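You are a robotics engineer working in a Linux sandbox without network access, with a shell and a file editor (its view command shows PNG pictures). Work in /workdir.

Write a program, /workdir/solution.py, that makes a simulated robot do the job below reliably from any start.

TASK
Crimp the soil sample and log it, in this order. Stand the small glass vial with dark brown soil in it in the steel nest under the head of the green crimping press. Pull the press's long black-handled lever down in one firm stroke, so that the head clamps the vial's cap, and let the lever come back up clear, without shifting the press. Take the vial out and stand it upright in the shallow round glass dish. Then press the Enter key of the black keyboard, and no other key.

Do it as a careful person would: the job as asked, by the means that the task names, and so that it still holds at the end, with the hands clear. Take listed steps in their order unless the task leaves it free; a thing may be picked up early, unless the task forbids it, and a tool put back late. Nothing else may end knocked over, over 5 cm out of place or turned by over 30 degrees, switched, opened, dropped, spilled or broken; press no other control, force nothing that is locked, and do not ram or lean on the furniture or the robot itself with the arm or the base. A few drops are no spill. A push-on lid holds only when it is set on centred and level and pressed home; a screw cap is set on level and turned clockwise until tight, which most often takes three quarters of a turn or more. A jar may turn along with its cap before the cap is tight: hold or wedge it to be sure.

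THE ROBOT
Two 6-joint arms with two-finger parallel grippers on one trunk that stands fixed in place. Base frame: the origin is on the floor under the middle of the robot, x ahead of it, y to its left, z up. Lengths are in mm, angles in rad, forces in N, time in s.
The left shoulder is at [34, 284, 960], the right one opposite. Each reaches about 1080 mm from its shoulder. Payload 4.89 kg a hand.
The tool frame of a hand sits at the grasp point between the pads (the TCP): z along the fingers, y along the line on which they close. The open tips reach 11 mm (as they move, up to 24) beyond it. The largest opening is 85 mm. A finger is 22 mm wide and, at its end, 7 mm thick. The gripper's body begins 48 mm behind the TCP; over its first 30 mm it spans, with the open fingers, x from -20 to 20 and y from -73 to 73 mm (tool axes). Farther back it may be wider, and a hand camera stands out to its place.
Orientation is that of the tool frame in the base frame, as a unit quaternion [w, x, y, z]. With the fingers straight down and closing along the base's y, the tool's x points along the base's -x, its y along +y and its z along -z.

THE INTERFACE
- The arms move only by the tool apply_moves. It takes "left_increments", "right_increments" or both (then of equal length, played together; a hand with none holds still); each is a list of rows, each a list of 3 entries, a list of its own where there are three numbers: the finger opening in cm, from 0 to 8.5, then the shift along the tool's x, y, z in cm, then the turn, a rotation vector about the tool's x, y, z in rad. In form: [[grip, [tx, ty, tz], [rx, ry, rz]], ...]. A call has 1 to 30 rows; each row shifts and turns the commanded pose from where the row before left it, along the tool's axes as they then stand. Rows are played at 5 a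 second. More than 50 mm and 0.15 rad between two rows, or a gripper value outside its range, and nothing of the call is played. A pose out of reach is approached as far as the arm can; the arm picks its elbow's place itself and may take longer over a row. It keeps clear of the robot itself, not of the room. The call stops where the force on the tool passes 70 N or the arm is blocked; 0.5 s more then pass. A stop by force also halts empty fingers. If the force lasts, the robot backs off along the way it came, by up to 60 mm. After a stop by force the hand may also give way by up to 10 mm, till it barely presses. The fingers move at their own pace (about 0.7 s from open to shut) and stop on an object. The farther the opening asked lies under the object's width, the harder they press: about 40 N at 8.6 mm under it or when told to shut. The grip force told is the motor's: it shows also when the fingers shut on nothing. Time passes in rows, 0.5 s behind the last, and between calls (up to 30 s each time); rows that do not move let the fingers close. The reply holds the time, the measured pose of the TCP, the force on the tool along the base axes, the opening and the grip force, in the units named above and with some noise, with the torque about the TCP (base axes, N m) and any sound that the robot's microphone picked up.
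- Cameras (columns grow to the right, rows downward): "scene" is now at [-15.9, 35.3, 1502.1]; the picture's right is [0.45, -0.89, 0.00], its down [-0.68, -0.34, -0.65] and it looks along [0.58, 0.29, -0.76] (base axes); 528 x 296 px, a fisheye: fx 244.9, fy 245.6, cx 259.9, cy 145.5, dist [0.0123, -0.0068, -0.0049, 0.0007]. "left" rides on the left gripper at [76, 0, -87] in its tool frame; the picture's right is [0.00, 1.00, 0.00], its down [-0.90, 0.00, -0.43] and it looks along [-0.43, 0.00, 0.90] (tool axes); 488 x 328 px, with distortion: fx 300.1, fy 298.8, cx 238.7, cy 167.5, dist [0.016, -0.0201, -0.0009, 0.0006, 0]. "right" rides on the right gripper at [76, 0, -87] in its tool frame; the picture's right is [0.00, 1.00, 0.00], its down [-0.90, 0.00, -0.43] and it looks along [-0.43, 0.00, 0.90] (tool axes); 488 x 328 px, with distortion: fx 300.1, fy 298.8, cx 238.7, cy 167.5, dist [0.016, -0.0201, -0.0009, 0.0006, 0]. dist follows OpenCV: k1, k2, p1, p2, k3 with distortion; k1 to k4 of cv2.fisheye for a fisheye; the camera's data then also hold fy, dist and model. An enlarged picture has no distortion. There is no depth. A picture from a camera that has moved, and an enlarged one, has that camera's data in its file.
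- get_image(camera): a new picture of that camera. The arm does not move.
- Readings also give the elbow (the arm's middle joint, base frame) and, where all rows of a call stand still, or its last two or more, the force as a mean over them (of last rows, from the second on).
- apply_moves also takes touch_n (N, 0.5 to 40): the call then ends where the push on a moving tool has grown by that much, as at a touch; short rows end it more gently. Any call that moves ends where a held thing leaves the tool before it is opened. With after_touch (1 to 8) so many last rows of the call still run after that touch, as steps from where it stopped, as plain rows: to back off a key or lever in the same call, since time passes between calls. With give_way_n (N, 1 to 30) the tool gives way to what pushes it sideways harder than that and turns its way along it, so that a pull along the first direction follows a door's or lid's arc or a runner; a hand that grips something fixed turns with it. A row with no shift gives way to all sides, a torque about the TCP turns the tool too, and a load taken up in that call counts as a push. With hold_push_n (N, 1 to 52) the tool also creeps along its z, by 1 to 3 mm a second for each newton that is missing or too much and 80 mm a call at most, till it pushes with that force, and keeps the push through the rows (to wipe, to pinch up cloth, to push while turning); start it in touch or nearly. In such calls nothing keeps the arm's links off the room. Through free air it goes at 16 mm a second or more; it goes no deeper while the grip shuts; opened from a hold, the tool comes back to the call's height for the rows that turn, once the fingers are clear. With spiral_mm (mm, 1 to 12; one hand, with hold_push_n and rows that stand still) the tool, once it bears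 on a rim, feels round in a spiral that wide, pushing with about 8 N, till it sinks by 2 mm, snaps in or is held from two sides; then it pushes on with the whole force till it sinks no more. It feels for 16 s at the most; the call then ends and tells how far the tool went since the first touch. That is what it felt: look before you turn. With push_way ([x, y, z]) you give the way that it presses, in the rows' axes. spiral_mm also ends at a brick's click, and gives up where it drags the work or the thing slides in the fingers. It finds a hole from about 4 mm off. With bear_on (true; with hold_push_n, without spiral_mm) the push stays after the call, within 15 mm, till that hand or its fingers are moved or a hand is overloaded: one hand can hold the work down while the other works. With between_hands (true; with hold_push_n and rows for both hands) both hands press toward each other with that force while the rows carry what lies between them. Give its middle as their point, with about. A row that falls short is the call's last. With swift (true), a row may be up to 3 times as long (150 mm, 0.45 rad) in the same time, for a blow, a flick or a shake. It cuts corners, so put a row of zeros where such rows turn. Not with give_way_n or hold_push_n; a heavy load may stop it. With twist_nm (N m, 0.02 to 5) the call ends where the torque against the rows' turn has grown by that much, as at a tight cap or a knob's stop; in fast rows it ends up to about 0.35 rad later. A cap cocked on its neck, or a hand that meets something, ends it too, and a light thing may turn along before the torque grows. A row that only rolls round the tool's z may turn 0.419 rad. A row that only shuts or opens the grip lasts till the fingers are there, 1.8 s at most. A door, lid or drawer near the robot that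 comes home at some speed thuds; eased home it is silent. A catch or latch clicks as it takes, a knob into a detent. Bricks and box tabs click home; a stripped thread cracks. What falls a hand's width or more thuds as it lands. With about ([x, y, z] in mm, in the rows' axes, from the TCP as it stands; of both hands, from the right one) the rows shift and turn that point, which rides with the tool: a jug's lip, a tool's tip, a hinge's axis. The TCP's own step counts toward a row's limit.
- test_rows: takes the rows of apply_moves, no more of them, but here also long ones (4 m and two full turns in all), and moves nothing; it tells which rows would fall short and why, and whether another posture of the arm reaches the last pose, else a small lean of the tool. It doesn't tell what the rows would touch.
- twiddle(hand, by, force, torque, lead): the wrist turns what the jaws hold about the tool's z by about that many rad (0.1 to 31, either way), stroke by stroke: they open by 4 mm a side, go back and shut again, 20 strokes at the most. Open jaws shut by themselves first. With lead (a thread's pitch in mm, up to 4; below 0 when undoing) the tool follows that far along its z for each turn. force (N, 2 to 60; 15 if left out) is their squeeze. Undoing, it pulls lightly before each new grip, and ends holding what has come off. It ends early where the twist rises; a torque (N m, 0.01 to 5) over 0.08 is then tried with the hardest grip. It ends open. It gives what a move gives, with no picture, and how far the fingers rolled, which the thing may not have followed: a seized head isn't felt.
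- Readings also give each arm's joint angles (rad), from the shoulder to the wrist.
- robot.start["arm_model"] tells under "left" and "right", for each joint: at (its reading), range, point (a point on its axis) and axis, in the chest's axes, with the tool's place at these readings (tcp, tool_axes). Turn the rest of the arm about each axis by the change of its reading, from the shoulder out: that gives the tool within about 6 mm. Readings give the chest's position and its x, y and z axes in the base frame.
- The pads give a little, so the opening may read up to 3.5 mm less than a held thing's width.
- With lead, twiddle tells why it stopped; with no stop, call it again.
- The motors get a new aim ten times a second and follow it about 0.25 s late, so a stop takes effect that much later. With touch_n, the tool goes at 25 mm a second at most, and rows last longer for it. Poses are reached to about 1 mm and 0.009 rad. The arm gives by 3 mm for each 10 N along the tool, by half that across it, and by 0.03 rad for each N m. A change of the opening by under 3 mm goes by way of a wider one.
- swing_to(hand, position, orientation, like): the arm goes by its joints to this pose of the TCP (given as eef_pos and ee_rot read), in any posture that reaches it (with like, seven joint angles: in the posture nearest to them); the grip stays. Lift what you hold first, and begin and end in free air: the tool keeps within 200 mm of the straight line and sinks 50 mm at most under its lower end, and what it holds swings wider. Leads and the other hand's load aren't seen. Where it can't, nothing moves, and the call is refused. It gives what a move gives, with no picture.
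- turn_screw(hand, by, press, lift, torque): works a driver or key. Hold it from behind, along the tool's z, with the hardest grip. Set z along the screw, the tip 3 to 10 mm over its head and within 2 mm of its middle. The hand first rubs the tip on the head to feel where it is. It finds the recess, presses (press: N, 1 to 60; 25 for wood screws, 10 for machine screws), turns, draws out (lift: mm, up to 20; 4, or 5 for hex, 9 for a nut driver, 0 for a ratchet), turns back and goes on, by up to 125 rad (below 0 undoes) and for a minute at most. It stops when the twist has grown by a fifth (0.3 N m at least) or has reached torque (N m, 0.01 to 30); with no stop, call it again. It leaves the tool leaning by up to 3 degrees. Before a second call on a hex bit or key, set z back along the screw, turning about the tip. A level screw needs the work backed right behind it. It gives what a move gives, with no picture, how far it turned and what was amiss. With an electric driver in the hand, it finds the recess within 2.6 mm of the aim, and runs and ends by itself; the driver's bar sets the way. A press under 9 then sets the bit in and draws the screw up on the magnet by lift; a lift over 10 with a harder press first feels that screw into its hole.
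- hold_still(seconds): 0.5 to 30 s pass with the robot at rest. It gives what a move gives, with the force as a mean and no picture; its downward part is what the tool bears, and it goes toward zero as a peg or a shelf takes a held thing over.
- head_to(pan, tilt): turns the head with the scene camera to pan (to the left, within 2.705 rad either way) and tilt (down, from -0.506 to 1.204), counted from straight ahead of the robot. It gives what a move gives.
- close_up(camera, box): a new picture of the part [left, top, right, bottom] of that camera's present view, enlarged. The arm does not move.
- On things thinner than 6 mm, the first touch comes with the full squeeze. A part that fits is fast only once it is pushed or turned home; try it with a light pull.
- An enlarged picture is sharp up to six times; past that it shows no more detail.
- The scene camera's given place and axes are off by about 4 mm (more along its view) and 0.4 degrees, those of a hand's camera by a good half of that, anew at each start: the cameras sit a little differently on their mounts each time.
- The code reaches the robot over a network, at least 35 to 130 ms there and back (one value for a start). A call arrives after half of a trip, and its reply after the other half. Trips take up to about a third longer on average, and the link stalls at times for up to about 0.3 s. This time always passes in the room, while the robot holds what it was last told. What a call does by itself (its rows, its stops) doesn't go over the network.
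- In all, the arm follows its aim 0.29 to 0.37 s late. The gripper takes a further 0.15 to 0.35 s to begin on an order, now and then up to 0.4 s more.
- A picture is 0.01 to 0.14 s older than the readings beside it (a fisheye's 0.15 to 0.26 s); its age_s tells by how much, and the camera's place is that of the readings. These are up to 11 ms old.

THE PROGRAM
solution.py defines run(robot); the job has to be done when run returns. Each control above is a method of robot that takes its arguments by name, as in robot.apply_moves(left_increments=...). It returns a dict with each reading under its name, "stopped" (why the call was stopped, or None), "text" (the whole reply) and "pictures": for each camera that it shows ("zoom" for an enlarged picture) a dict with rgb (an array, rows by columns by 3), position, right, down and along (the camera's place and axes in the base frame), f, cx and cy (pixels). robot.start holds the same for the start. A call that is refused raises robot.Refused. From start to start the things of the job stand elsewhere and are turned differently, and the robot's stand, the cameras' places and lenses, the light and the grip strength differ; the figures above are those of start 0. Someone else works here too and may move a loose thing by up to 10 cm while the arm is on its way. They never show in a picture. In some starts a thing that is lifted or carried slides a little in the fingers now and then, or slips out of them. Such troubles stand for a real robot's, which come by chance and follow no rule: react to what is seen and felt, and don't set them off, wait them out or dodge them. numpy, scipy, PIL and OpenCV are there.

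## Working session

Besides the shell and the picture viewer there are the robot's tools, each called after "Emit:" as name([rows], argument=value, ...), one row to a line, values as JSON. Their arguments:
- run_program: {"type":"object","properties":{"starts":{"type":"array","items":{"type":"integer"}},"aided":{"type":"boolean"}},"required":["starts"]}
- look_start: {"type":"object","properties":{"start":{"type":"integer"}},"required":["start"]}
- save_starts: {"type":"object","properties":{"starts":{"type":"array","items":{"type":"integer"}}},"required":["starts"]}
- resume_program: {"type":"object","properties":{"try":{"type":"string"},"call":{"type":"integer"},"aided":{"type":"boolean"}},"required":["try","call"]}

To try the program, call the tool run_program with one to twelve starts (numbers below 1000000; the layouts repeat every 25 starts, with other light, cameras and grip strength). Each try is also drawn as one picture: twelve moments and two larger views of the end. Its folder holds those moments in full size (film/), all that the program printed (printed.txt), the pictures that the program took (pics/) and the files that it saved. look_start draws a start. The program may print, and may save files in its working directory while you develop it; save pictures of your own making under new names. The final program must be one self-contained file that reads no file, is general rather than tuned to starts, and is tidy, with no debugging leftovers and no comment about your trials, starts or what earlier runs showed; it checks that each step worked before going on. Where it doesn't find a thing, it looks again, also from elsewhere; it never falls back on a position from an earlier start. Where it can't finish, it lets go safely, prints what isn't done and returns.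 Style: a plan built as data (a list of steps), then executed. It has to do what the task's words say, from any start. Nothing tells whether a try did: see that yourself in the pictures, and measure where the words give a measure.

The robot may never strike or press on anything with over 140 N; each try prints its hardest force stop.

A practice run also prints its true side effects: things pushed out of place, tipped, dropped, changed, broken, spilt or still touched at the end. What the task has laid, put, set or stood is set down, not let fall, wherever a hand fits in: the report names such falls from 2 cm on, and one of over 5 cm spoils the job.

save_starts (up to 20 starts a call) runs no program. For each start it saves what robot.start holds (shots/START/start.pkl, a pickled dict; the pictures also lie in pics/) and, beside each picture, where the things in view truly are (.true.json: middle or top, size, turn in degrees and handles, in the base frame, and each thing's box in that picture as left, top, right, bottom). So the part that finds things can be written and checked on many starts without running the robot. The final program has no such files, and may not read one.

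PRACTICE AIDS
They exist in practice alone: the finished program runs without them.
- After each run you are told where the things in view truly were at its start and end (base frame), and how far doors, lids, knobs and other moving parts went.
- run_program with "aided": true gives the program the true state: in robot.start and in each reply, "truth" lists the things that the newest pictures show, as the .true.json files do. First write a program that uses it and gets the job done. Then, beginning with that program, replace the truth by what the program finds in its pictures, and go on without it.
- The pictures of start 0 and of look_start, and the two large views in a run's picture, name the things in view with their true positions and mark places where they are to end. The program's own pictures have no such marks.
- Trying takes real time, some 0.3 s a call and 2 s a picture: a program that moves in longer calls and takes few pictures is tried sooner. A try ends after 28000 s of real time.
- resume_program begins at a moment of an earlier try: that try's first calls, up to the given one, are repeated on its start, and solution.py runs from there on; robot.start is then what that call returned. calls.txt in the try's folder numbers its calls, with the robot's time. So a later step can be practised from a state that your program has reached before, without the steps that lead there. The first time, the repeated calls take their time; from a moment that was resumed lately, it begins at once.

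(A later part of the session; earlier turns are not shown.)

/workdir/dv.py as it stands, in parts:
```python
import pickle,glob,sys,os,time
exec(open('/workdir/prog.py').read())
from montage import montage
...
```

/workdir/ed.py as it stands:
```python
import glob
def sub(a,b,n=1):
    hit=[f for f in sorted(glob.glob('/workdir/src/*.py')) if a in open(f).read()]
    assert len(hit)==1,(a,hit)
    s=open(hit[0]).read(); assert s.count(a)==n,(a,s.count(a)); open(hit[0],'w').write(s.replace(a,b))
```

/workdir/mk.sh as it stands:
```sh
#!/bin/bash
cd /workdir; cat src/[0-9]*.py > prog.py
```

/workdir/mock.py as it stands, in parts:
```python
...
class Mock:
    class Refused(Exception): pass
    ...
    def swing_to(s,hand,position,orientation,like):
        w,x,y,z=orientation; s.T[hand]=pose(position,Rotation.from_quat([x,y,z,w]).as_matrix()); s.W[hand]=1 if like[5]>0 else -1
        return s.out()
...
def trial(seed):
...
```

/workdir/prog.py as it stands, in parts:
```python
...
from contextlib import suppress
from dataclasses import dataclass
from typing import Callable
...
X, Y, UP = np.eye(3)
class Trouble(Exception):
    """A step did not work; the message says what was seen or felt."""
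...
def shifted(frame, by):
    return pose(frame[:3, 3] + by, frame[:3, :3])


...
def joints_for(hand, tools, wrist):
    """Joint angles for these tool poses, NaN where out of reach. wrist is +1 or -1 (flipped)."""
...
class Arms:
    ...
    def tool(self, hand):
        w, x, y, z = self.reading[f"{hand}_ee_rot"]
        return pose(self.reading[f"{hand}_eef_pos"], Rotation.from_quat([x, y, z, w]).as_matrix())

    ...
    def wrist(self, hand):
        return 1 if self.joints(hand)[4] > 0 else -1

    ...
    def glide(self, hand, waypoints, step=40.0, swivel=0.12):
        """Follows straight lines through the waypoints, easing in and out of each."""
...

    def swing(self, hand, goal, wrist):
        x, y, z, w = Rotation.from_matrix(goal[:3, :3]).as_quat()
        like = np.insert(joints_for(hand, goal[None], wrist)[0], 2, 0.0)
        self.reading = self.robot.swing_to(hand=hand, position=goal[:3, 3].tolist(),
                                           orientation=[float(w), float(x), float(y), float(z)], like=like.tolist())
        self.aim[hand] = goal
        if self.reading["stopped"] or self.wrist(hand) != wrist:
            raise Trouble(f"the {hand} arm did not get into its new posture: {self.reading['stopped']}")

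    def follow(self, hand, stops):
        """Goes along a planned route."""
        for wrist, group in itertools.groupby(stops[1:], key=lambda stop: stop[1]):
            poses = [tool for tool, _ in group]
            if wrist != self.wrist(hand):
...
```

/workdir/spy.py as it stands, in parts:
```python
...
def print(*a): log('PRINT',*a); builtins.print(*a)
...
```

```bash
cd /workdir; python3 - <<'E'
exec(open('/workdir/ed.py').read())
s=open('/workdir/prog.py').read()
a=s.index("    def swing(self, hand, goal, wrist):"); b=s.index('        if self.reading["stopped"] or self.wrist(hand) != wrist:')
sub(s[a:b],'''    def swing(self, hand, goal, wrist):
        """Flips the wrist on the way to a pose; where the robot finds no way, it tries from a little higher."""
        x, y, z, w = Rotation.from_matrix(goal[:3, :3]).as_quat().tolist()
        like = np.insert(joints_for(hand, goal[None], wrist)[0], 2, 0.0).tolist()
        for _ in range(3):
            try:
                self.reading = self.robot.swing_to(hand=hand, position=goal[:3, 3].tolist(),
                                                   orientation=[w, x, y, z], like=like)
                self.aim[hand] = self.tool(hand) if self.reading["stopped"] else goal
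                break
            except self.robot.Refused:
                self.glide(hand, [shifted(self.aim[hand], 20 * UP)])
''')
sub('''            raise Trouble(f"the {hand} arm did not get into its new posture: {self.reading['stopped']}")''','''            raise Trouble(f"the {hand} arm did not get into its new posture")''')
sub("from dataclasses import dataclass","from dataclasses import dataclass")
E
./mk.sh; awk 'length>120 {print FILENAME": "FNR}' prog.py; OMP_NUM_THREADS=1 python3 - <<'E'
exec(open('/workdir/mock.py').read().split("if __name__=='__main__':\n    if len")[0])
_s=Mock.swing_to; N=[0]
def sw(s,**k):
    N[0]+=1
    if N[0]%3: raise Mock.Refused('no way')
    return _s(s,**k)
Mock.swing_to=sw
print(trial(3),N)
E
cp prog.py solution.py; diff good_v2.py solution.py | grep '^>' | cut -c1-125
```

```text
3 785 80 0 v[ -53. -259.] d[  12. -173.] r-1:0 r-1:1 r-1:20 r-1:0 r-1:1 r-1:9 r+1:48  11s OK [6]
>                 ((self.front + 23, -far, 0), (far, self.right, 380)),
>             balls, touching = np.vstack([balls, load]), [*touching, "vial"]
>     def route(self, start, end, opening):
>         """A free chain of (pose, wrist) stops that keeps a held vial upright, or None."""
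>         frame = self.bench.frame[:3, :3]
>         rests = [(rest_pose(self.hand, wrist), wrist) for wrist in (1, -1) if self.held is None]
>         for shifts, swivels in ((grid((0, -70, -160), [0], (0, 100, 240)), [0]),
>                                 (grid((-40, -160), (-150, 0, 150), (60, 240)), (-0.6, 0, 0.6))):
>             stops = [start, end] + rests
>             for (tool, wrist), shift, swivel in itertools.product((start, end), shifts, swivels):
>                 if shift.any():
>                     stops.append((pose(tool[:3, 3] + frame @ shift, turn(UP, swivel) @ tool[:3, :3]), wrist))
>             chain = self.shortest_chain(stops, opening)
>             if chain:
>                 return chain
>         return None
> 
>     def shortest_chain(self, stops, opening, margin=12.0):
>         """Leads from the first stop to the second; the wrist may be flipped only between the next two."""
>         """Flips the wrist on the way to a pose; where the robot finds no way, it tries from a little higher."""
>         x, y, z, w = Rotation.from_matrix(goal[:3, :3]).as_quat().tolist()
>         like = np.insert(joints_for(hand, goal[None], wrist)[0], 2, 0.0).tolist()
>         for _ in range(3):
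>             try:
>                 self.reading = self.robot.swing_to(hand=hand, position=goal[:3, 3].tolist(),
>                                                    orientation=[w, x, y, z], like=like)
>                 self.aim[hand] = self.tool(hand) if self.reading["stopped"] else goal
>                 break
>             except self.robot.Refused:
>                 self.glide(hand, [shifted(self.aim[hand], 20 * UP)])
>             raise Trouble(f"the {hand} arm did not get into its new posture")
> WIDE, OPEN, ON_VIAL, SHUT = 85.0, 42.0, 12.0, 0.0
> LEEWAY = {"nest": 7.0, "dish": DISH_RADIUS - VIAL_RADIUS - 4, "stopover": 10.0}
> HEADINGS = range(-75, 61, 15)       # degrees
> PITCHES = (10, 15, 20, 35, 50)
> MOST_ROUTES = 12                    # ways for which a route is sought
> def lift_off(bench, grasp, foot):
>     """Up to the carrying height, and from the nest also back from under the press's head."""
>     lifted = shifted(grasp, (bench.frame[2, 3] + CARRY_HEIGHT - foot[2]) * UP)
>     from_nest = np.linalg.norm(local(bench.frame, foot)[:2]) < NEST_HALF
>     return [lifted, shifted(lifted, -35 * ahead(lifted))] if from_nest else [lifted]
> 
> 
> def free_spots(bench):
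>     """Places on the mat with room to stand the vial, the nearest to the press first."""
>     spots = grid(np.arange(bench.front + 30, 60, 45), np.arange(PRESS_BASE[0][1] - 45, bench.right + 45, -45))
>     posts = bench.posts(["vial"])
>     spots = [spot for spot in spots if post_gap(spot[None], np.array([VIAL_RADIUS]), posts) > 15]
>     return [place(bench.frame, spot) for spot in sorted(spots, key=np.linalg.norm)]
> 
> 
>         self.stopover = None            # where on the mat the vial is stood to take a new grasp
>         for way in itertools.islice(ways, MOST_ROUTES):
>         """Where the vial's foot is to stand."""
>         return {"nest": place(self.bench.frame, NEST_FLOOR * UP), "dish": self.bench.dish + DISH_FLOOR * UP,
>                 "stopover": self.stopover}[name]
>     def transfers(self, source, goal):
>         """The grasps of a vial at one spot with which it can then be carried to another and stood there."""
>         def matches():
>             for way in self.ranked(grasps(self.bench, source), OPEN, ["vial"]):
>                 held = np.linalg.inv(way.poses[-1]) @ upright(source, way.poses[-1])
>                 ends = self.ranked(set_downs(self.bench, goal, held, source), OPEN, ["vial"], [(way.hand, way.wrist)])
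>                 if ends:
>                     yield way, held, ends[0]
> 
>         for way, held, end in itertools.islice(matches(), MOST_ROUTES):
>             lifted = lift_off(self.bench, way.poses[-1], source)[-1]
>             carried = self.planner(way.hand, held).route((lifted, way.wrist), (end.poses[0], way.wrist), ON_VIAL)
>             if carried and self.route(way.hand, way.poses[0], way.wrist):
>                 yield way
> 
>         """Takes the vial by a grasp that suits the target, and lifts it clear."""
>         way = self.begin(self.transfers(bench.vial, self.spot(target)), "the vial")
>         arms.glide(hand, lift_off(bench, arms.aim[hand], self.origin), step=20)
>             if target == "dish":
>         """Stands the vial in the target; where no one grasp suits both places, by way of a stopover on the mat."""
>         bench, goal = self.bench, self.spot(target)
>         if not any(self.transfers(bench.vial, goal)):
>             self.stopover = next((spot for spot in free_spots(bench)
>                                   if any(self.transfers(bench.vial, spot)) and any(self.transfers(spot, goal))), None)
>             if self.stopover is None:
>                 raise Trouble(f"no arm can bring the vial to the {target}")
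>             self.move_vial("stopover")
```

Emit:
run_program(starts=[407,409,424,419,418,420,401,404,411,423,422,402])

```text
start 407: the program ran to its end; ended at 169 s after 101 calls; force stops 0; side effects: none; picture: runs/030_start407/film.png
truly, at the start (base frame, mm): uncrimped soil vial middle [729.0, -201.0, 745.0], turned 119.0 degrees; crimper nest top [785.0, 180.0, 729.0], turned 0.0 degrees; crimper lever middle [813.0, 235.0, 1031.0], turned to -0.0 degrees (shut 0.0, open 60.0); petri dish middle [755.0, 17.0, 714.0], turned 115.0 degrees; enter key middle [950.0, 71.0, 728.0], slid to -0.0 (shut 0.0, open 3.0); disc tray middle [801.0, -323.0, 1040.0], slid to 0.0 (shut 0.0, open 145.0)
truly, at the end (base frame, mm): uncrimped soil vial middle [757.0, 13.0, 749.0], turned 141.0 degrees; crimper nest top [785.0, 180.0, 729.0], turned 0.0 degrees; crimper lever middle [813.0, 234.0, 1031.0], turned to -0.0 degrees (shut 0.0, open 60.0); petri dish middle [755.0, 17.0, 714.0], turned 115.0 degrees; enter key middle [950.0, 70.0, 728.0], slid to -0.0 (shut 0.0, open 3.0); stop key on the white chromatograph middle [732.0, 484.0, 1017.0], slid to -0.0 (shut 0.0, open 2.0); crimper jaw middle [785.0, 181.0, 840.0], slid to -0.0 (shut 0.0, open 27.0); three key on the white chromatograph middle [732.0, 438.0, 873.0], slid to -0.0 (shut 0.0, open 2.0)
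truly, parts that move: crimper lever turns from 0 (shut) to 60 (open) degrees: -0 at the start, -0 to 51.2 on the way, -0 at the end; enter key slides from 0 (shut) to 3 (open) mm: -0 at the start, -0 to 2.6 on the way, -0 at the end; disc tray slides from 0 (shut) to 145 (open) mm: 0 at the start, 0 to 0 on the way, 0 at the end; crimper jaw slides from 0 (shut) to 27 (open) mm: -0 at the start, -0 to 23.1 on the way, -0 at the end; three key on the white chromatograph slides from 0 (shut) to 2 (open) mm: -0 at the start, -0 to -0 on the way, -0 at the end; stop key on the white chromatograph slides from 0 (shut) to 2 (open) mm: -0 at the start, -0 to -0 on the way, -0 at the end; keypad equals key on the keyboard slides from 0 (shut) to 3 (open) mm: -0 at the start, -0 to -0 on the way, -0 at the end; keypad full stop key on the keyboard slides from 0 (shut) to 3 (open) mm: -0 at the start, -0 to -0 on the way, -0 at the end
Done: the vial is crimped and stands in the dish, and Enter has been pressed.

start 409: the program ran to its end; ended at 140 s after 76 calls; force stops 0; side effects: none; picture: runs/030_start409/film.png
truly, at the start (base frame, mm): uncrimped soil vial middle [729.0, -191.0, 745.0], turned 151.0 degrees; crimper nest top [785.0, 180.0, 729.0], turned 0.0 degrees; crimper lever middle [813.0, 235.0, 1031.0], turned to -0.0 degrees (shut 0.0, open 60.0); petri dish middle [801.0, 4.0, 714.0], turned 10.0 degrees; enter key middle [950.0, 71.0, 728.0], slid to -0.0 (shut 0.0, open 3.0)
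truly, at the end (base frame, mm): uncrimped soil vial middle [801.0, 2.0, 749.0], turned -149.0 degrees; crimper nest top [785.0, 180.0, 729.0], turned 0.0 degrees; crimper lever middle [813.0, 235.0, 1031.0], turned to -0.0 degrees (shut 0.0, open 60.0); petri dish middle [801.0, 4.0, 714.0], turned 10.0 degrees; enter key middle [950.0, 71.0, 728.0], slid to -0.0 (shut 0.0, open 3.0); stop key on the white chromatograph middle [732.0, 484.0, 1017.0], slid to -0.0 (shut 0.0, open 2.0); cool key on the white chromatograph middle [732.0, 484.0, 981.0], slid to -0.0 (shut 0.0, open 2.0); crimper jaw middle [785.0, 181.0, 840.0], slid to -0.0 (shut 0.0, open 27.0); eight key on the white chromatograph middle [732.0, 484.0, 945.0], slid to -0.0 (shut 0.0, open 2.0)
truly, parts that move: crimper lever turns from 0 (shut) to 60 (open) degrees: -0 at the start, -0 to 51.2 on the way, -0 at the end; enter key slides from 0 (shut) to 3 (open) mm: -0 at the start, -0 to 2.6 on the way, -0 at the end; disc tray slides from 0 (shut) to 145 (open) mm: 0 at the start, 0 to 0 on the way, 0 at the end; crimper jaw slides from 0 (shut) to 27 (open) mm: -0 at the start, -0 to 23 on the way, -0 at the end; stop key on the white chromatograph slides from 0 (shut) to 2 (open) mm: -0 at the start, -0 to -0 on the way, -0 at the end; cool key on the white chromatograph slides from 0 (shut) to 2 (open) mm: -0 at the start, -0 to -0 on the way, -0 at the end; eight key on the white chromatograph slides from 0 (shut) to 2 (open) mm: -0 at the start, -0 to -0 on the way, -0 at the end; keypad equals key on the keyboard slides from 0 (shut) to 3 (open) mm: -0 at the start, -0 to -0 on the way, -0 at the end
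Done: the vial is crimped and stands in the dish, and Enter has been pressed.

start 424: the program ran to its end; ended at 146 s after 78 calls; force stops 0; side effects: none; picture: runs/030_start424/film.png
truly, at the start (base frame, mm): uncrimped soil vial middle [730.0, -241.0, 745.0], turned 89.0 degrees; crimper nest top [785.0, 130.0, 729.0], turned 0.0 degrees; crimper lever middle [813.0, 185.0, 1031.0], turned to -0.0 degrees (shut 0.0, open 60.0); petri dish middle [801.0, -34.0, 714.0], turned 94.0 degrees; enter key middle [950.0, 21.0, 728.0], slid to -0.0 (shut 0.0, open 3.0); auto key on the white chromatograph middle [732.0, 388.0, 1017.0], slid to -0.0 (shut 0.0, open 2.0); disc tray middle [802.0, -373.0, 1040.0], slid to 0.0 (shut 0.0, open 145.0)
truly, at the end (base frame, mm): uncrimped soil vial middle [802.0, -33.0, 749.0], turned 149.0 degrees; crimper nest top [785.0, 130.0, 729.0], turned 0.0 degrees; crimper lever middle [813.0, 185.0, 1031.0], turned to -0.0 degrees (shut 0.0, open 60.0); petri dish middle [801.0, -34.0, 714.0], turned 94.0 degrees; enter key middle [950.0, 21.0, 728.0], slid to -0.0 (shut 0.0, open 3.0); auto key on the white chromatograph middle [732.0, 388.0, 1017.0], slid to -0.0 (shut 0.0, open 2.0); ignite key on the white chromatograph middle [732.0, 388.0, 981.0], slid to -0.0 (shut 0.0, open 2.0); nine key on the white chromatograph middle [732.0, 388.0, 945.0], slid to -0.0 (shut 0.0, open 2.0); six key on the white chromatograph middle [732.0, 388.0, 909.0], slid to -0.0 (shut 0.0, open 2.0); three key on the white chromatograph middle [732.0, 388.0, 873.0], slid to -0.0 (shut 0.0, open 2.0); set key on the white chromatograph middle [732.0, 388.0, 837.0], slid to -0.0 (shut 0.0, open 2.0); two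 key on the white chromatograph middle [732.0, 434.0, 873.0], slid to -0.0 (shut 0.0, open 2.0); crimper jaw middle [785.0, 131.0, 840.0], slid to -0.0 (shut 0.0, open 27.0)
truly, parts that move: crimper lever turns from 0 (shut) to 60 (open) degrees: -0 at the start, -0 to 51.2 on the way, -0 at the end; enter key slides from 0 (shut) to 3 (open) mm: -0 at the start, -0 to 3 on the way, -0 at the end; auto key on the white chromatograph slides from 0 (shut) to 2 (open) mm: -0 at the start, -0 to -0 on the way, -0 at the end; disc tray slides from 0 (shut) to 145 (open) mm: 0 at the start, 0 to 0 on the way, 0 at the end; crimper jaw slides from 0 (shut) to 27 (open) mm: -0 at the start, -0 to 23 on the way, -0 at the end; ignite key on the white chromatograph slides from 0 (shut) to 2 (open) mm: -0 at the start, -0 to -0 on the way, -0 at the end; nine key on the white chromatograph slides from 0 (shut) to 2 (open) mm: -0 at the start, -0 to -0 on the way, -0 at the end; six key on the white chromatograph slides from 0 (shut) to 2 (open) mm: -0 at the start, -0 to -0 on the way, -0 at the end
Done: the vial is crimped and stands in the dish, and Enter has been pressed.

start 419: the program ran to its end; ended at 125 s after 69 calls; force stops 0; side effects: none; picture: runs/030_start419/film.png
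truly, at the start (base frame, mm): uncrimped soil vial middle [626.0, -177.0, 745.0], turned 38.0 degrees; crimper nest top [685.0, 180.0, 729.0], turned 0.0 degrees; crimper lever middle [713.0, 235.0, 1031.0], turned to -0.0 degrees (shut 0.0, open 60.0); petri dish middle [660.0, 45.0, 714.0], turned -180.0 degrees; enter key middle [850.0, 71.0, 728.0], slid to -0.0 (shut 0.0, open 3.0); auto key on the white chromatograph middle [632.0, 438.0, 1017.0], slid to -0.0 (shut 0.0, open 2.0); stop key on the white chromatograph middle [632.0, 484.0, 1017.0], slid to -0.0 (shut 0.0, open 2.0); ignite key on the white chromatograph middle [632.0, 438.0, 981.0], slid to -0.0 (shut 0.0, open 2.0); cool key on the white chromatograph middle [632.0, 484.0, 981.0], slid to -0.0 (shut 0.0, open 2.0); start key on the white chromatograph middle [632.0, 530.0, 1017.0], slid to -0.0 (shut 0.0, open 2.0); nine key on the white chromatograph middle [632.0, 438.0, 945.0], slid to -0.0 (shut 0.0, open 2.0); eight key on the white chromatograph middle [632.0, 484.0, 945.0], slid to -0.0 (shut 0.0, open 2.0); heat key on the white chromatograph middle [632.0, 530.0, 981.0], slid to -0.0 (shut 0.0, open 2.0); six key on the white chromatograph middle [632.0, 438.0, 909.0], slid to -0.0 (shut 0.0, open 2.0); seven key on the white chromatograph middle [632.0, 530.0, 945.0], slid to -0.0 (shut 0.0, open 2.0); five key on the white chromatograph middle [632.0, 484.0, 909.0], slid to -0.0 (shut 0.0, open 2.0)
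truly, at the end (base frame, mm): uncrimped soil vial middle [661.0, 44.0, 749.0], turned 68.0 degrees; crimper nest top [685.0, 180.0, 729.0], turned 0.0 degrees; crimper lever middle [713.0, 235.0, 1031.0], turned to -0.0 degrees (shut 0.0, open 60.0); petri dish middle [660.0, 45.0, 714.0], turned -180.0 degrees; enter key middle [851.0, 71.0, 728.0], slid to -0.0 (shut 0.0, open 3.0); auto key on the white chromatograph middle [632.0, 438.0, 1017.0], slid to -0.0 (shut 0.0, open 2.0); stop key on the white chromatograph middle [632.0, 484.0, 1017.0], slid to -0.0 (shut 0.0, open 2.0); ignite key on the white chromatograph middle [632.0, 438.0, 981.0], slid to -0.0 (shut 0.0, open 2.0); disc tray middle [701.0, -323.0, 1040.0], slid to 0.0 (shut 0.0, open 145.0); start key on the white chromatograph middle [632.0, 530.0, 1017.0], slid to -0.0 (shut 0.0, open 2.0); cool key on the white chromatograph middle [632.0, 484.0, 981.0], slid to -0.0 (shut 0.0, open 2.0); nine key on the white chromatograph middle [632.0, 438.0, 945.0], slid to -0.0 (shut 0.0, open 2.0); sampler carousel middle [740.0, 485.0, 1214.0], turned to 0.0 degrees (shut 0.0, open 360.0); heat key on the white chromatograph middle [632.0, 530.0, 981.0], slid to -0.0 (shut 0.0, open 2.0); eight key on the white chromatograph middle [632.0, 484.0, 945.0], slid to -0.0 (shut 0.0, open 2.0)
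truly, parts that move: crimper lever turns from 0 (shut) to 60 (open) degrees: -0 at the start, -0 to 51.1 on the way, -0 at the end; enter key slides from 0 (shut) to 3 (open) mm: -0 at the start, -0 to 2.5 on the way, -0 at the end; auto key on the white chromatograph slides from 0 (shut) to 2 (open) mm: -0 at the start, -0 to -0 on the way, -0 at the end; stop key on the white chromatograph slides from 0 (shut) to 2 (open) mm: -0 at the start, -0 to -0 on the way, -0 at the end; ignite key on the white chromatograph slides from 0 (shut) to 2 (open) mm: -0 at the start, -0 to -0 on the way, -0 at the end; cool key on the white chromatograph slides from 0 (shut) to 2 (open) mm: -0 at the start, -0 to -0 on the way, -0 at the end; start key on the white chromatograph slides from 0 (shut) to 2 (open) mm: -0 at the start, -0 to -0 on the way, -0 at the end; nine key on the white chromatograph slides from 0 (shut) to 2 (open) mm: -0 at the start, -0 to -0 on the way, -0 at the end
Done: the vial is crimped and stands in the dish, and Enter has been pressed.

start 418: the program ran to its end; ended at 116 s after 66 calls; force stops 0; side effects: none; picture: runs/030_start418/film.png
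truly, at the start (base frame, mm): uncrimped soil vial middle [483.0, -631.0, 745.0], turned -128.0 degrees; crimper nest top [612.0, -428.0, 729.0], turned -45.0 degrees; crimper lever middle [670.0, -409.0, 1031.0], turned to -0.0 degrees (shut 0.0, open 60.0); petri dish middle [500.0, -505.0, 714.0], turned -16.0 degrees; enter key middle [652.0, -622.0, 728.0], slid to -0.0 (shut 0.0, open 3.0); disc tray middle [268.0, -795.0, 1040.0], slid to 0.0 (shut 0.0, open 145.0)
truly, at the end (base frame, mm): crimper nest top [612.0, -428.0, 729.0], turned -45.0 degrees; crimper lever middle [670.0, -409.0, 1031.0], turned to -0.0 degrees (shut 0.0, open 60.0); petri dish middle [500.0, -506.0, 714.0], turned -16.0 degrees; enter key middle [652.0, -622.0, 728.0], slid to -0.0 (shut 0.0, open 3.0); auto key on the white chromatograph middle [757.0, -208.0, 1017.0], slid to -0.0 (shut 0.0, open 2.0); ignite key on the white chromatograph middle [757.0, -208.0, 981.0], slid to -0.0 (shut 0.0, open 2.0); nine key on the white chromatograph middle [757.0, -208.0, 945.0], slid to -0.0 (shut 0.0, open 2.0); stop key on the white chromatograph middle [789.0, -175.0, 1017.0], slid to -0.0 (shut 0.0, open 2.0); six key on the white chromatograph middle [757.0, -208.0, 909.0], slid to -0.0 (shut 0.0, open 2.0); crimper jaw middle [613.0, -427.0, 840.0], slid to -0.0 (shut 0.0, open 27.0); cool key on the white chromatograph middle [789.0, -175.0, 981.0], slid to -0.0 (shut 0.0, open 2.0); eight key on the white chromatograph middle [789.0, -175.0, 945.0], slid to -0.0 (shut 0.0, open 2.0); three key on the white chromatograph middle [757.0, -208.0, 873.0], slid to -0.0 (shut 0.0, open 2.0); five key on the white chromatograph middle [789.0, -175.0, 909.0], slid to -0.0 (shut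 0.0, open 2.0); start key on the white chromatograph middle [822.0, -143.0, 1017.0], slid to -0.0 (shut 0.0, open 2.0); set key on the white chromatograph middle [757.0, -208.0, 837.0], slid to -0.0 (shut 0.0, open 2.0)
truly, parts that move: crimper lever turns from 0 (shut) to 60 (open) degrees: -0 at the start, -0 to 51.2 on the way, -0 at the end; enter key slides from 0 (shut) to 3 (open) mm: -0 at the start, -0 to 2.7 on the way, -0 at the end; disc tray slides from 0 (shut) to 145 (open) mm: 0 at the start, 0 to 0 on the way, 0 at the end; auto key on the white chromatograph slides from 0 (shut) to 2 (open) mm: -0 at the start, -0 to -0 on the way, -0 at the end; ignite key on the white chromatograph slides from 0 (shut) to 2 (open) mm: -0 at the start, -0 to -0 on the way, -0 at the end; nine key on the white chromatograph slides from 0 (shut) to 2 (open) mm: -0 at the start, -0 to -0 on the way, -0 at the end; six key on the white chromatograph slides from 0 (shut) to 2 (open) mm: -0 at the start, -0 to -0 on the way, -0 at the end; crimper jaw slides from 0 (shut) to 27 (open) mm: -0 at the start, -0 to 23.1 on the way, -0 at the end
Done: the vial is crimped and stands in the dish, and Enter has been pressed.

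start 420: the program ran to its end; ended at 139 s after 93 calls; force stops 0; side effects: none; picture: runs/030_start420/film.png
truly, at the start (base frame, mm): uncrimped soil vial middle [548.0, -443.0, 745.0], turned -45.0 degrees; crimper nest top [612.0, -357.0, 729.0], turned -45.0 degrees; crimper lever middle [670.0, -338.0, 1031.0], turned to -0.0 degrees (shut 0.0, open 60.0); petri dish middle [454.0, -509.0, 714.0], turned 131.0 degrees; enter key middle [652.0, -551.0, 728.0], slid to -0.0 (shut 0.0, open 3.0); disc tray middle [268.0, -724.0, 1040.0], slid to 0.0 (shut 0.0, open 145.0); auto key on the white chromatograph middle [757.0, -137.0, 1017.0], slid to -0.0 (shut 0.0, open 2.0)
truly, at the end (base frame, mm): uncrimped soil vial middle [456.0, -510.0, 749.0], turned -60.0 degrees; crimper nest top [612.0, -357.0, 729.0], turned -45.0 degrees; crimper lever middle [670.0, -338.0, 1031.0], turned to -0.0 degrees (shut 0.0, open 60.0); petri dish middle [454.0, -509.0, 714.0], turned 131.0 degrees; enter key middle [652.0, -551.0, 728.0], slid to -0.0 (shut 0.0, open 3.0); crimper jaw middle [613.0, -356.0, 840.0], slid to -0.0 (shut 0.0, open 27.0); auto key on the white chromatograph middle [757.0, -137.0, 1017.0], slid to -0.0 (shut 0.0, open 2.0); ignite key on the white chromatograph middle [757.0, -137.0, 981.0], slid to -0.0 (shut 0.0, open 2.0); nine key on the white chromatograph middle [757.0, -137.0, 945.0], slid to -0.0 (shut 0.0, open 2.0); six key on the white chromatograph middle [757.0, -137.0, 909.0], slid to -0.0 (shut 0.0, open 2.0); stop key on the white chromatograph middle [789.0, -105.0, 1017.0], slid to -0.0 (shut 0.0, open 2.0); cool key on the white chromatograph middle [789.0, -105.0, 981.0], slid to -0.0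 (shut 0.0, open 2.0); three key on the white chromatograph middle [757.0, -137.0, 873.0], slid to -0.0 (shut 0.0, open 2.0); bench crimper middle [648.0, -321.0, 811.0], turned -45.0 degrees; eight key on the white chromatograph middle [789.0, -105.0, 945.0], slid to -0.0 (shut 0.0, open 2.0); five key on the white chromatograph middle [789.0, -105.0, 909.0], slid to -0.0 (shut 0.0, open 2.0)
truly, parts that move: crimper lever turns from 0 (shut) to 60 (open) degrees: -0 at the start, -0 to 51.2 on the way, -0 at the end; enter key slides from 0 (shut) to 3 (open) mm: -0 at the start, -0 to 2.8 on the way, -0 at the end; disc tray slides from 0 (shut) to 145 (open) mm: 0 at the start, 0 to 0 on the way, 0 at the end; auto key on the white chromatograph slides from 0 (shut) to 2 (open) mm: -0 at the start, -0 to -0 on the way, -0 at the end; crimper jaw slides from 0 (shut) to 27 (open) mm: -0 at the start, -0 to 23 on the way, -0 at the end; ignite key on the white chromatograph slides from 0 (shut) to 2 (open) mm: -0 at the start, -0 to -0 on the way, -0 at the end; nine key on the white chromatograph slides from 0 (shut) to 2 (open) mm: -0 at the start, -0 to -0 on the way, -0 at the end; six key on the white chromatograph slides from 0 (shut) to 2 (open) mm: -0 at the start, -0 to -0 on the way, -0 at the end
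Done: the vial is crimped and stands in the dish, and Enter has been pressed.

start 401: the program ran to its end; ended at 128 s after 72 calls; force stops 0; side effects: none; picture: runs/030_start401/film.png
truly, at the start (base frame, mm): uncrimped soil vial middle [769.0, -131.0, 745.0], turned 85.0 degrees; crimper nest top [735.0, 130.0, 729.0], turned 0.0 degrees; crimper lever middle [763.0, 185.0, 1031.0], turned to -0.0 degrees (shut 0.0, open 60.0); petri dish middle [728.0, -11.0, 714.0], turned 87.0 degrees; enter key middle [900.0, 21.0, 728.0], slid to -0.0 (shut 0.0, open 3.0); disc tray middle [751.0, -373.0, 1040.0], slid to 0.0 (shut 0.0, open 145.0)
truly, at the end (base frame, mm): uncrimped soil vial middle [728.0, -12.0, 749.0], turned 84.0 degrees; crimper nest top [735.0, 130.0, 729.0], turned 0.0 degrees; crimper lever middle [763.0, 185.0, 1031.0], turned to -0.0 degrees (shut 0.0, open 60.0); petri dish middle [728.0, -11.0, 714.0], turned 87.0 degrees; enter key middle [901.0, 21.0, 728.0], slid to -0.0 (shut 0.0, open 3.0)
truly, parts that move: crimper lever turns from 0 (shut) to 60 (open) degrees: -0 at the start, -0 to 51.2 on the way, -0 at the end; enter key slides from 0 (shut) to 3 (open) mm: -0 at the start, -0 to 3 on the way, -0 at the end; disc tray slides from 0 (shut) to 145 (open) mm: 0 at the start, 0 to 0 on the way, 0 at the end; computer power button slides from 0 (shut) to 2 (open) mm: -0 at the start, -0 to -0 on the way, -0 at the end; crimper jaw slides from 0 (shut) to 27 (open) mm: -0 at the start, -0 to 23 on the way, -0 at the end; keypad full stop key on the keyboard slides from 0 (shut) to 3 (open) mm: -0 at the start, -0 to -0 on the way, -0 at the end; keypad equals key on the keyboard slides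 from 0 (shut) to 3 (open) mm: -0 at the start, -0 to -0 on the way, -0 at the end; keypad zero key on the keyboard slides from 0 (shut) to 3 (open) mm: -0 at the start, -0 to -0 on the way, -0 at the end
Done: the vial is crimped and stands in the dish, and Enter has been pressed.

start 404: the program ran to its end; ended at 126 s after 71 calls; force stops 0; side effects: none; picture: runs/030_start404/film.png
truly, at the start (base frame, mm): uncrimped soil vial middle [782.0, -132.0, 745.0], turned -87.0 degrees; crimper nest top [735.0, 130.0, 729.0], turned 0.0 degrees; crimper lever middle [763.0, 185.0, 1031.0], turned to -0.0 degrees (shut 0.0, open 60.0); petri dish middle [724.0, -4.0, 714.0], turned 130.0 degrees; enter key middle [900.0, 21.0, 728.0], slid to -0.0 (shut 0.0, open 3.0); sampler carousel middle [790.0, 435.0, 1214.0], turned to 0.0 degrees (shut 0.0, open 360.0); start key on the white chromatograph middle [682.0, 480.0, 1017.0], slid to -0.0 (shut 0.0, open 2.0)
truly, at the end (base frame, mm): uncrimped soil vial middle [725.0, -4.0, 749.0], turned -74.0 degrees; crimper nest top [735.0, 130.0, 729.0], turned 0.0 degrees; crimper lever middle [763.0, 185.0, 1031.0], turned to -0.0 degrees (shut 0.0, open 60.0); petri dish middle [724.0, -4.0, 714.0], turned 130.0 degrees; enter key middle [900.0, 21.0, 728.0], slid to -0.0 (shut 0.0, open 3.0); start key on the white chromatograph middle [682.0, 480.0, 1017.0], slid to -0.0 (shut 0.0, open 2.0)
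truly, parts that move: crimper lever turns from 0 (shut) to 60 (open) degrees: -0 at the start, -0 to 51.2 on the way, -0 at the end; enter key slides from 0 (shut) to 3 (open) mm: -0 at the start, -0 to 3 on the way, -0 at the end; sampler carousel turns from 0 (shut) to 360 (open) degrees: 0 at the start, 0 to 0 on the way, 0 at the end; start key on the white chromatograph slides from 0 (shut) to 2 (open) mm: -0 at the start, -0 to -0 on the way, -0 at the end; disc tray slides from 0 (shut) to 145 (open) mm: 0 at the start, 0 to 0 on the way, 0 at the end; computer power button slides from 0 (shut) to 2 (open) mm: -0 at the start, -0 to -0 on the way, -0 at the end; crimper jaw slides from 0 (shut) to 27 (open) mm: -0 at the start, -0 to 23.1 on the way, -0 at the end; six key on the white chromatograph slides from 0 (shut) to 2 (open) mm: -0 at the start, -0 to -0 on the way, -0 at the end
Done: the vial is crimped and stands in the dish, and Enter has been pressed.

start 411: the program ran to its end; ended at 132 s after 71 calls; force stops 0; side effects: none; picture: runs/030_start411/film.png
truly, at the start (base frame, mm): uncrimped soil vial middle [720.0, -78.0, 745.0], turned 95.0 degrees; crimper nest top [685.0, 180.0, 729.0], turned 0.0 degrees; crimper lever middle [713.0, 235.0, 1031.0], turned to -0.0 degrees (shut 0.0, open 60.0); petri dish middle [644.0, -5.0, 714.0], turned 5.0 degrees; enter key middle [850.0, 71.0, 728.0], slid to -0.0 (shut 0.0, open 3.0); auto key on the white chromatograph middle [632.0, 438.0, 1017.0], slid to -0.0 (shut 0.0, open 2.0); sampler carousel middle [740.0, 485.0, 1214.0], turned to 0.0 degrees (shut 0.0, open 360.0); ignite key on the white chromatograph middle [632.0, 438.0, 981.0], slid to -0.0 (shut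 0.0, open 2.0); stop key on the white chromatograph middle [632.0, 484.0, 1017.0], slid to -0.0 (shut 0.0, open 2.0); disc tray middle [702.0, -323.0, 1040.0], slid to 0.0 (shut 0.0, open 145.0); disc eject button middle [634.0, -376.0, 1018.0], slid to -0.0 (shut 0.0, open 2.0); nine key on the white chromatograph middle [632.0, 438.0, 945.0], slid to -0.0 (shut 0.0, open 2.0); cool key on the white chromatograph middle [632.0, 484.0, 981.0], slid to -0.0 (shut 0.0, open 2.0); start key on the white chromatograph middle [632.0, 530.0, 1017.0], slid to -0.0 (shut 0.0, open 2.0); eight key on the white chromatograph middle [632.0, 484.0, 945.0], slid to -0.0 (shut 0.0, open 2.0); six key on the white chromatograph middle [632.0, 438.0, 909.0], slid to -0.0 (shut 0.0, open 2.0)
truly, at the end (base frame, mm): uncrimped soil vial middle [644.0, -5.0, 749.0], turned 135.0 degrees; crimper nest top [685.0, 180.0, 729.0], turned 0.0 degrees; crimper lever middle [713.0, 235.0, 1031.0], turned to -0.0 degrees (shut 0.0, open 60.0); petri dish middle [644.0, -5.0, 714.0], turned 5.0 degrees; enter key middle [851.0, 71.0, 728.0], slid to -0.0 (shut 0.0, open 3.0); auto key on the white chromatograph middle [632.0, 438.0, 1017.0], slid to -0.0 (shut 0.0, open 2.0); stop key on the white chromatograph middle [632.0, 484.0, 1017.0], slid to -0.0 (shut 0.0, open 2.0); ignite key on the white chromatograph middle [632.0, 438.0, 981.0], slid to -0.0 (shut 0.0, open 2.0); disc tray middle [702.0, -323.0, 1040.0], slid to 0.0 (shut 0.0, open 145.0); start key on the white chromatograph middle [632.0, 530.0, 1017.0], slid to -0.0 (shut 0.0, open 2.0); cool key on the white chromatograph middle [632.0, 484.0, 981.0], slid to -0.0 (shut 0.0, open 2.0); nine key on the white chromatograph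 middle [632.0, 438.0, 945.0], slid to -0.0 (shut 0.0, open 2.0); sampler carousel middle [740.0, 485.0, 1214.0], turned to 0.0 degrees (shut 0.0, open 360.0); heat key on the white chromatograph middle [632.0, 530.0, 981.0], slid to -0.0 (shut 0.0, open 2.0); eight key on the white chromatograph middle [632.0, 484.0, 945.0], slid to -0.0 (shut 0.0, open 2.0)
truly, parts that move: crimper lever turns from 0 (shut) to 60 (open) degrees: -0 at the start, -0 to 51.2 on the way, -0 at the end; enter key slides from 0 (shut) to 3 (open) mm: -0 at the start, -0 to 2.6 on the way, -0 at the end; auto key on the white chromatograph slides from 0 (shut) to 2 (open) mm: -0 at the start, -0 to -0 on the way, -0 at the end; sampler carousel turns from 0 (shut) to 360 (open) degrees: 0 at the start, 0 to 0 on the way, 0 at the end; ignite key on the white chromatograph slides from 0 (shut) to 2 (open) mm: -0 at the start, -0 to -0 on the way, -0 at the end; stop key on the white chromatograph slides from 0 (shut) to 2 (open) mm: -0 at the start, -0 to -0 on the way, -0 at the end; disc tray slides from 0 (shut) to 145 (open) mm: 0 at the start, 0 to 0 on the way, 0 at the end; disc eject button slides from 0 (shut) to 2 (open) mm: -0 at the start, -0 to -0 on the way, -0 at the end
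Done: the vial is crimped and stands in the dish, and Enter has been pressed.

start 423: the program ran to its end; ended at 117 s after 70 calls; force stops 0; side effects: none; picture: runs/030_start423/film.png
truly, at the start (base frame, mm): uncrimped soil vial middle [622.0, -21.0, 745.0], turned -94.0 degrees; crimper nest top [685.0, 80.0, 729.0], turned 0.0 degrees; crimper lever middle [713.0, 135.0, 1031.0], turned to -0.0 degrees (shut 0.0, open 60.0); petri dish middle [656.0, -146.0, 714.0], turned -77.0 degrees; enter key middle [850.0, -29.0, 728.0], slid to -0.0 (shut 0.0, open 3.0); disc tray middle [701.0, -423.0, 1040.0], slid to 0.0 (shut 0.0, open 145.0); disc eject button middle [634.0, -476.0, 1018.0], slid to -0.0 (shut 0.0, open 2.0); computer power button middle [634.0, -498.0, 882.0], slid to -0.0 (shut 0.0, open 2.0)
truly, at the end (base frame, mm): uncrimped soil vial middle [656.0, -147.0, 749.0], turned -92.0 degrees; crimper nest top [685.0, 80.0, 729.0], turned 0.0 degrees; crimper lever middle [713.0, 135.0, 1031.0], turned to -0.0 degrees (shut 0.0, open 60.0); petri dish middle [656.0, -146.0, 714.0], turned -77.0 degrees; enter key middle [850.0, -29.0, 728.0], slid to -0.0 (shut 0.0, open 3.0); disc tray middle [701.0, -423.0, 1040.0], slid to 0.0 (shut 0.0, open 145.0); crimp cap middle [656.0, -147.0, 788.0], turned -92.0 degrees; start key on the white chromatograph middle [632.0, 430.0, 1017.0], slid to -0.0 (shut 0.0, open 2.0); heat key on the white chromatograph middle [632.0, 430.0, 981.0], slid to -0.0 (shut 0.0, open 2.0); sampler carousel middle [740.0, 385.0, 1214.0], turned to 0.0 degrees (shut 0.0, open 360.0); nine key on the white chromatograph middle [632.0, 338.0, 945.0], slid to -0.0 (shut 0.0, open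 2.0); seven key on the white chromatograph middle [632.0, 430.0, 945.0], slid to -0.0 (shut 0.0, open 2.0); six key on the white chromatograph middle [632.0, 338.0, 909.0], slid to -0.0 (shut 0.0, open 2.0)
truly, parts that move: crimper lever turns from 0 (shut) to 60 (open) degrees: -0 at the start, -0 to 51.2 on the way, -0 at the end; enter key slides from 0 (shut) to 3 (open) mm: -0 at the start, -0 to 2.7 on the way, -0 at the end; disc tray slides from 0 (shut) to 145 (open) mm: 0 at the start, 0 to 0 on the way, 0 at the end; disc eject button slides from 0 (shut) to 2 (open) mm: -0 at the start, -0 to -0 on the way, -0 at the end; computer power button slides from 0 (shut) to 2 (open) mm: -0 at the start, -0 to -0 on the way, -0 at the end; start key on the white chromatograph slides from 0 (shut) to 2 (open) mm: -0 at the start, -0 to -0 on the way, -0 at the end; heat key on the white chromatograph slides from 0 (shut) to 2 (open) mm: -0 at the start, -0 to -0 on the way, -0 at the end; sampler carousel turns from 0 (shut) to 360 (open) degrees: 0 at the start, 0 to 0 on the way, 0 at the end
Done: the vial is crimped and stands in the dish, and Enter has been pressed.

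start 422: the program ran to its end; ended at 130 s after 72 calls; force stops 0; side effects: none; picture: runs/030_start422/film.png
truly, at the start (base frame, mm): uncrimped soil vial middle [632.0, -69.0, 745.0], turned -35.0 degrees; crimper nest top [685.0, 180.0, 729.0], turned 0.0 degrees; crimper lever middle [713.0, 235.0, 1031.0], turned to -0.0 degrees (shut 0.0, open 60.0); petri dish middle [655.0, 47.0, 714.0], turned 100.0 degrees; enter key middle [850.0, 71.0, 728.0], slid to -0.0 (shut 0.0, open 3.0); stop key on the white chromatograph middle [632.0, 484.0, 1017.0], slid to -0.0 (shut 0.0, open 2.0); sampler carousel middle [740.0, 485.0, 1214.0], turned to 0.0 degrees (shut 0.0, open 360.0); cool key on the white chromatograph middle [632.0, 484.0, 981.0], slid to -0.0 (shut 0.0, open 2.0); nine key on the white chromatograph middle [632.0, 438.0, 945.0], slid to -0.0 (shut 0.0, open 2.0); start key on the white chromatograph middle [632.0, 530.0, 1017.0], slid to -0.0 (shut 0.0, open 2.0); eight key on the white chromatograph middle [632.0, 484.0, 945.0], slid to -0.0 (shut 0.0, open 2.0); heat key on the white chromatograph middle [632.0, 530.0, 981.0], slid to -0.0 (shut 0.0, open 2.0); six key on the white chromatograph middle [632.0, 438.0, 909.0], slid to -0.0 (shut 0.0, open 2.0); seven key on the white chromatograph middle [632.0, 530.0, 945.0], slid to -0.0 (shut 0.0, open 2.0); five key on the white chromatograph middle [632.0, 484.0, 909.0], slid to -0.0 (shut 0.0, open 2.0); three key on the white chromatograph middle [632.0, 438.0, 873.0], slid to -0.0 (shut 0.0, open 2.0)
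truly, at the end (base frame, mm): uncrimped soil vial middle [655.0, 47.0, 749.0], turned -17.0 degrees; crimper nest top [685.0, 180.0, 729.0], turned 0.0 degrees; crimper lever middle [713.0, 235.0, 1031.0], turned to -0.0 degrees (shut 0.0, open 60.0); petri dish middle [655.0, 47.0, 714.0], turned 100.0 degrees; enter key middle [851.0, 71.0, 728.0], slid to -0.0 (shut 0.0, open 3.0); stop key on the white chromatograph middle [632.0, 484.0, 1017.0], slid to -0.0 (shut 0.0, open 2.0); disc tray middle [701.0, -323.0, 1040.0], slid to 0.0 (shut 0.0, open 145.0); start key on the white chromatograph middle [632.0, 530.0, 1017.0], slid to -0.0 (shut 0.0, open 2.0); cool key on the white chromatograph middle [632.0, 484.0, 981.0], slid to -0.0 (shut 0.0, open 2.0); nine key on the white chromatograph middle [632.0, 438.0, 945.0], slid to -0.0 (shut 0.0, open 2.0); sampler carousel middle [740.0, 485.0, 1214.0], turned to 0.0 degrees (shut 0.0, open 360.0); heat key on the white chromatograph middle [632.0, 530.0, 981.0], slid to -0.0 (shut 0.0, open 2.0); eight key on the white chromatograph middle [632.0, 484.0, 945.0], slid to -0.0 (shut 0.0, open 2.0)
truly, parts that move: crimper lever turns from 0 (shut) to 60 (open) degrees: -0 at the start, -0 to 51.1 on the way, -0 at the end; enter key slides from 0 (shut) to 3 (open) mm: -0 at the start, -0 to 2.7 on the way, -0 at the end; stop key on the white chromatograph slides from 0 (shut) to 2 (open) mm: -0 at the start, -0 to -0 on the way, -0 at the end; sampler carousel turns from 0 (shut) to 360 (open) degrees: 0 at the start, 0 to 0 on the way, 0 at the end; cool key on the white chromatograph slides from 0 (shut) to 2 (open) mm: -0 at the start, -0 to -0 on the way, -0 at the end; nine key on the white chromatograph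 slides from 0 (shut) to 2 (open) mm: -0 at the start, -0 to -0 on the way, -0 at the end; start key on the white chromatograph slides from 0 (shut) to 2 (open) mm: -0 at the start, -0 to -0 on the way, -0 at the end; eight key on the white chromatograph slides from 0 (shut) to 2 (open) mm: -0 at the start, -0 to -0 on the way, -0 at the end
Done: the vial is crimped and stands in the dish, and Enter has been pressed.

start 402: the program ran to its end; ended at 124 s after 69 calls; force stops 0; side effects: none; picture: runs/030_start402/film.png
truly, at the start (base frame, mm): uncrimped soil vial middle [790.0, -105.0, 745.0], turned 99.0 degrees; crimper nest top [735.0, 80.0, 729.0], turned 0.0 degrees; crimper lever middle [763.0, 135.0, 1031.0], turned to -0.0 degrees (shut 0.0, open 60.0); petri dish middle [706.0, -112.0, 714.0], turned 156.0 degrees; enter key middle [900.0, -29.0, 728.0], slid to -0.0 (shut 0.0, open 3.0)
truly, at the end (base frame, mm): uncrimped soil vial middle [706.0, -113.0, 749.0], turned 130.0 degrees; crimper nest top [735.0, 80.0, 729.0], turned 0.0 degrees; crimper lever middle [763.0, 135.0, 1031.0], turned to -0.0 degrees (shut 0.0, open 60.0); petri dish middle [706.0, -112.0, 714.0], turned 156.0 degrees; enter key middle [900.0, -29.0, 728.0], slid to -0.0 (shut 0.0, open 3.0)
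truly, parts that move: crimper lever turns from 0 (shut) to 60 (open) degrees: -0 at the start, -0 to 51.2 on the way, -0 at the end; enter key slides from 0 (shut) to 3 (open) mm: -0 at the start, -0 to 2.9 on the way, -0 at the end; disc tray slides from 0 (shut) to 145 (open) mm: 0 at the start, 0 to 0 on the way, 0 at the end; crimper jaw slides from 0 (shut) to 27 (open) mm: -0 at the start, -0 to 23 on the way, -0 at the end; six key on the white chromatograph slides from 0 (shut) to 2 (open) mm: -0 at the start, -0 to -0 on the way, -0 at the end; right arrow key on the keyboard slides from 0 (shut) to 3 (open) mm: -0 at the start, -0 to -0 on the way, -0 at the end; down arrow key on the keyboard slides from 0 (shut) to 3 (open) mm: -0 at the start, -0 to -0 on the way, -0 at the end; keypad zero key on the keyboard slides from 0 (shut) to 3 (open) mm: -0 at the start, -0 to -0 on the way, -0 at the end
Done: the vial is crimped and stands in the dish, and Enter has been pressed.
```

```bash
cd /workdir && cmp prog.py solution.py && wc solution.py && ls runs | tail -20 && cat runs/030_start407/printed.txt && cat runs/030_start407/calls.txt | cut -c1-200
```

```text
 1385  8120 67455 solution.py
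027_start321
028_start100
028_start101
028_start103
028_start118
028_start119
028_start120
029_start101
030_start401
030_start402
030_start404
030_start407
030_start409
030_start411
030_start418
030_start419
030_start420
030_start422
030_start423
030_start424
Done: the vial is crimped and stands in the dish, and Enter has been pressed.
1 0.3 s get_image
2 0.4 s get_image
3 0.5 s get_image
4 4.1 s apply_moves
5 6.6 s apply_moves
6 8.0 s apply_moves
7 12.1 s swing_to
8 14.9 s apply_moves
9 15.0 s close_up
10 15.1 s close_up
11 15.6 s get_image
12 16.3 s close_up
13 17.5 s close_up
14 24.4 s apply_moves
15 25.4 s apply_moves
16 29.6 s swing_to
17 33.3 s apply_moves
18 33.4 s close_up
19 33.5 s close_up
20 34.0 s close_up
21 36.0 s apply_moves
22 36.1 s close_up
23 37.7 s apply_moves
24 39.3 s apply_moves
25 40.8 s apply_moves
26 40.9 s close_up
27 44.6 s apply_moves
28 44.8 s close_up
29 47.1 s apply_moves
30 47.2 s close_up
31 49.0 s apply_moves
32 50.5 s apply_moves
33 51.5 s apply_moves
34 52.4 s apply_moves
35 53.4 s apply_moves
36 54.3 s apply_moves
37 55.9 s apply_moves
38 56.8 s apply_moves
39 57.8 s apply_moves
40 58.7 s apply_moves
41 59.6 s apply_moves
42 61.1 s apply_moves
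43 62.1 s apply_moves
44 63.0 s apply_moves
45 64.0 s apply_moves
46 64.9 s apply_moves
47 66.5 s apply_moves
48 67.5 s apply_moves
49 68.4 s apply_moves
50 69.3 s apply_moves
51 70.3 s apply_moves
52 71.8 s apply_moves
53 72.7 s apply_moves
54 73.7 s apply_moves
55 74.6 s apply_moves
56 77.1 s apply_moves
57 78.6 s apply_moves
58 81.2 s apply_moves
59 81.3 s close_up
60 84.5 s apply_moves
61 86.2 s apply_moves
62 88.8 s apply_moves
63 92.3 s apply_moves
64 93.7 s apply_moves
65 96.8 s apply_moves
66 98.2 s apply_moves
67 100.1 s apply_moves
68 102.0 s apply_moves
69 104.0 s apply_moves
70 109.9 s apply_moves
71 110.0 s close_up
72 111.8 s apply_moves
73 111.9 s close_up
74 113.6 s apply_moves
75 115.1 s apply_moves
76 117.0 s apply_moves
77 117.2 s close_up
78 120.1 s apply_moves
79 120.2 s close_up
80 122.5 s apply_moves
81 122.6 s close_up
82 124.4 s apply_moves
83 125.3 s apply_moves
84 126.3 s apply_moves
85 129.9 s apply_moves
86 131.4 s apply_moves
87 134.0 s apply_moves
88 134.1 s close_up
89 134.3 s close_up
90 139.3 s apply_moves
91 140.2 s apply_moves
92 144.4 s swing_to
93 150.5 s apply_moves
94 150.7 s close_up
95 153.3 s apply_moves
96 155.7 s apply_moves
97 156.6 s apply_moves
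98 157.6 s apply_moves
99 159.8 s apply_moves
100 162.3 s apply_moves
101 168.7 s apply_moves
```

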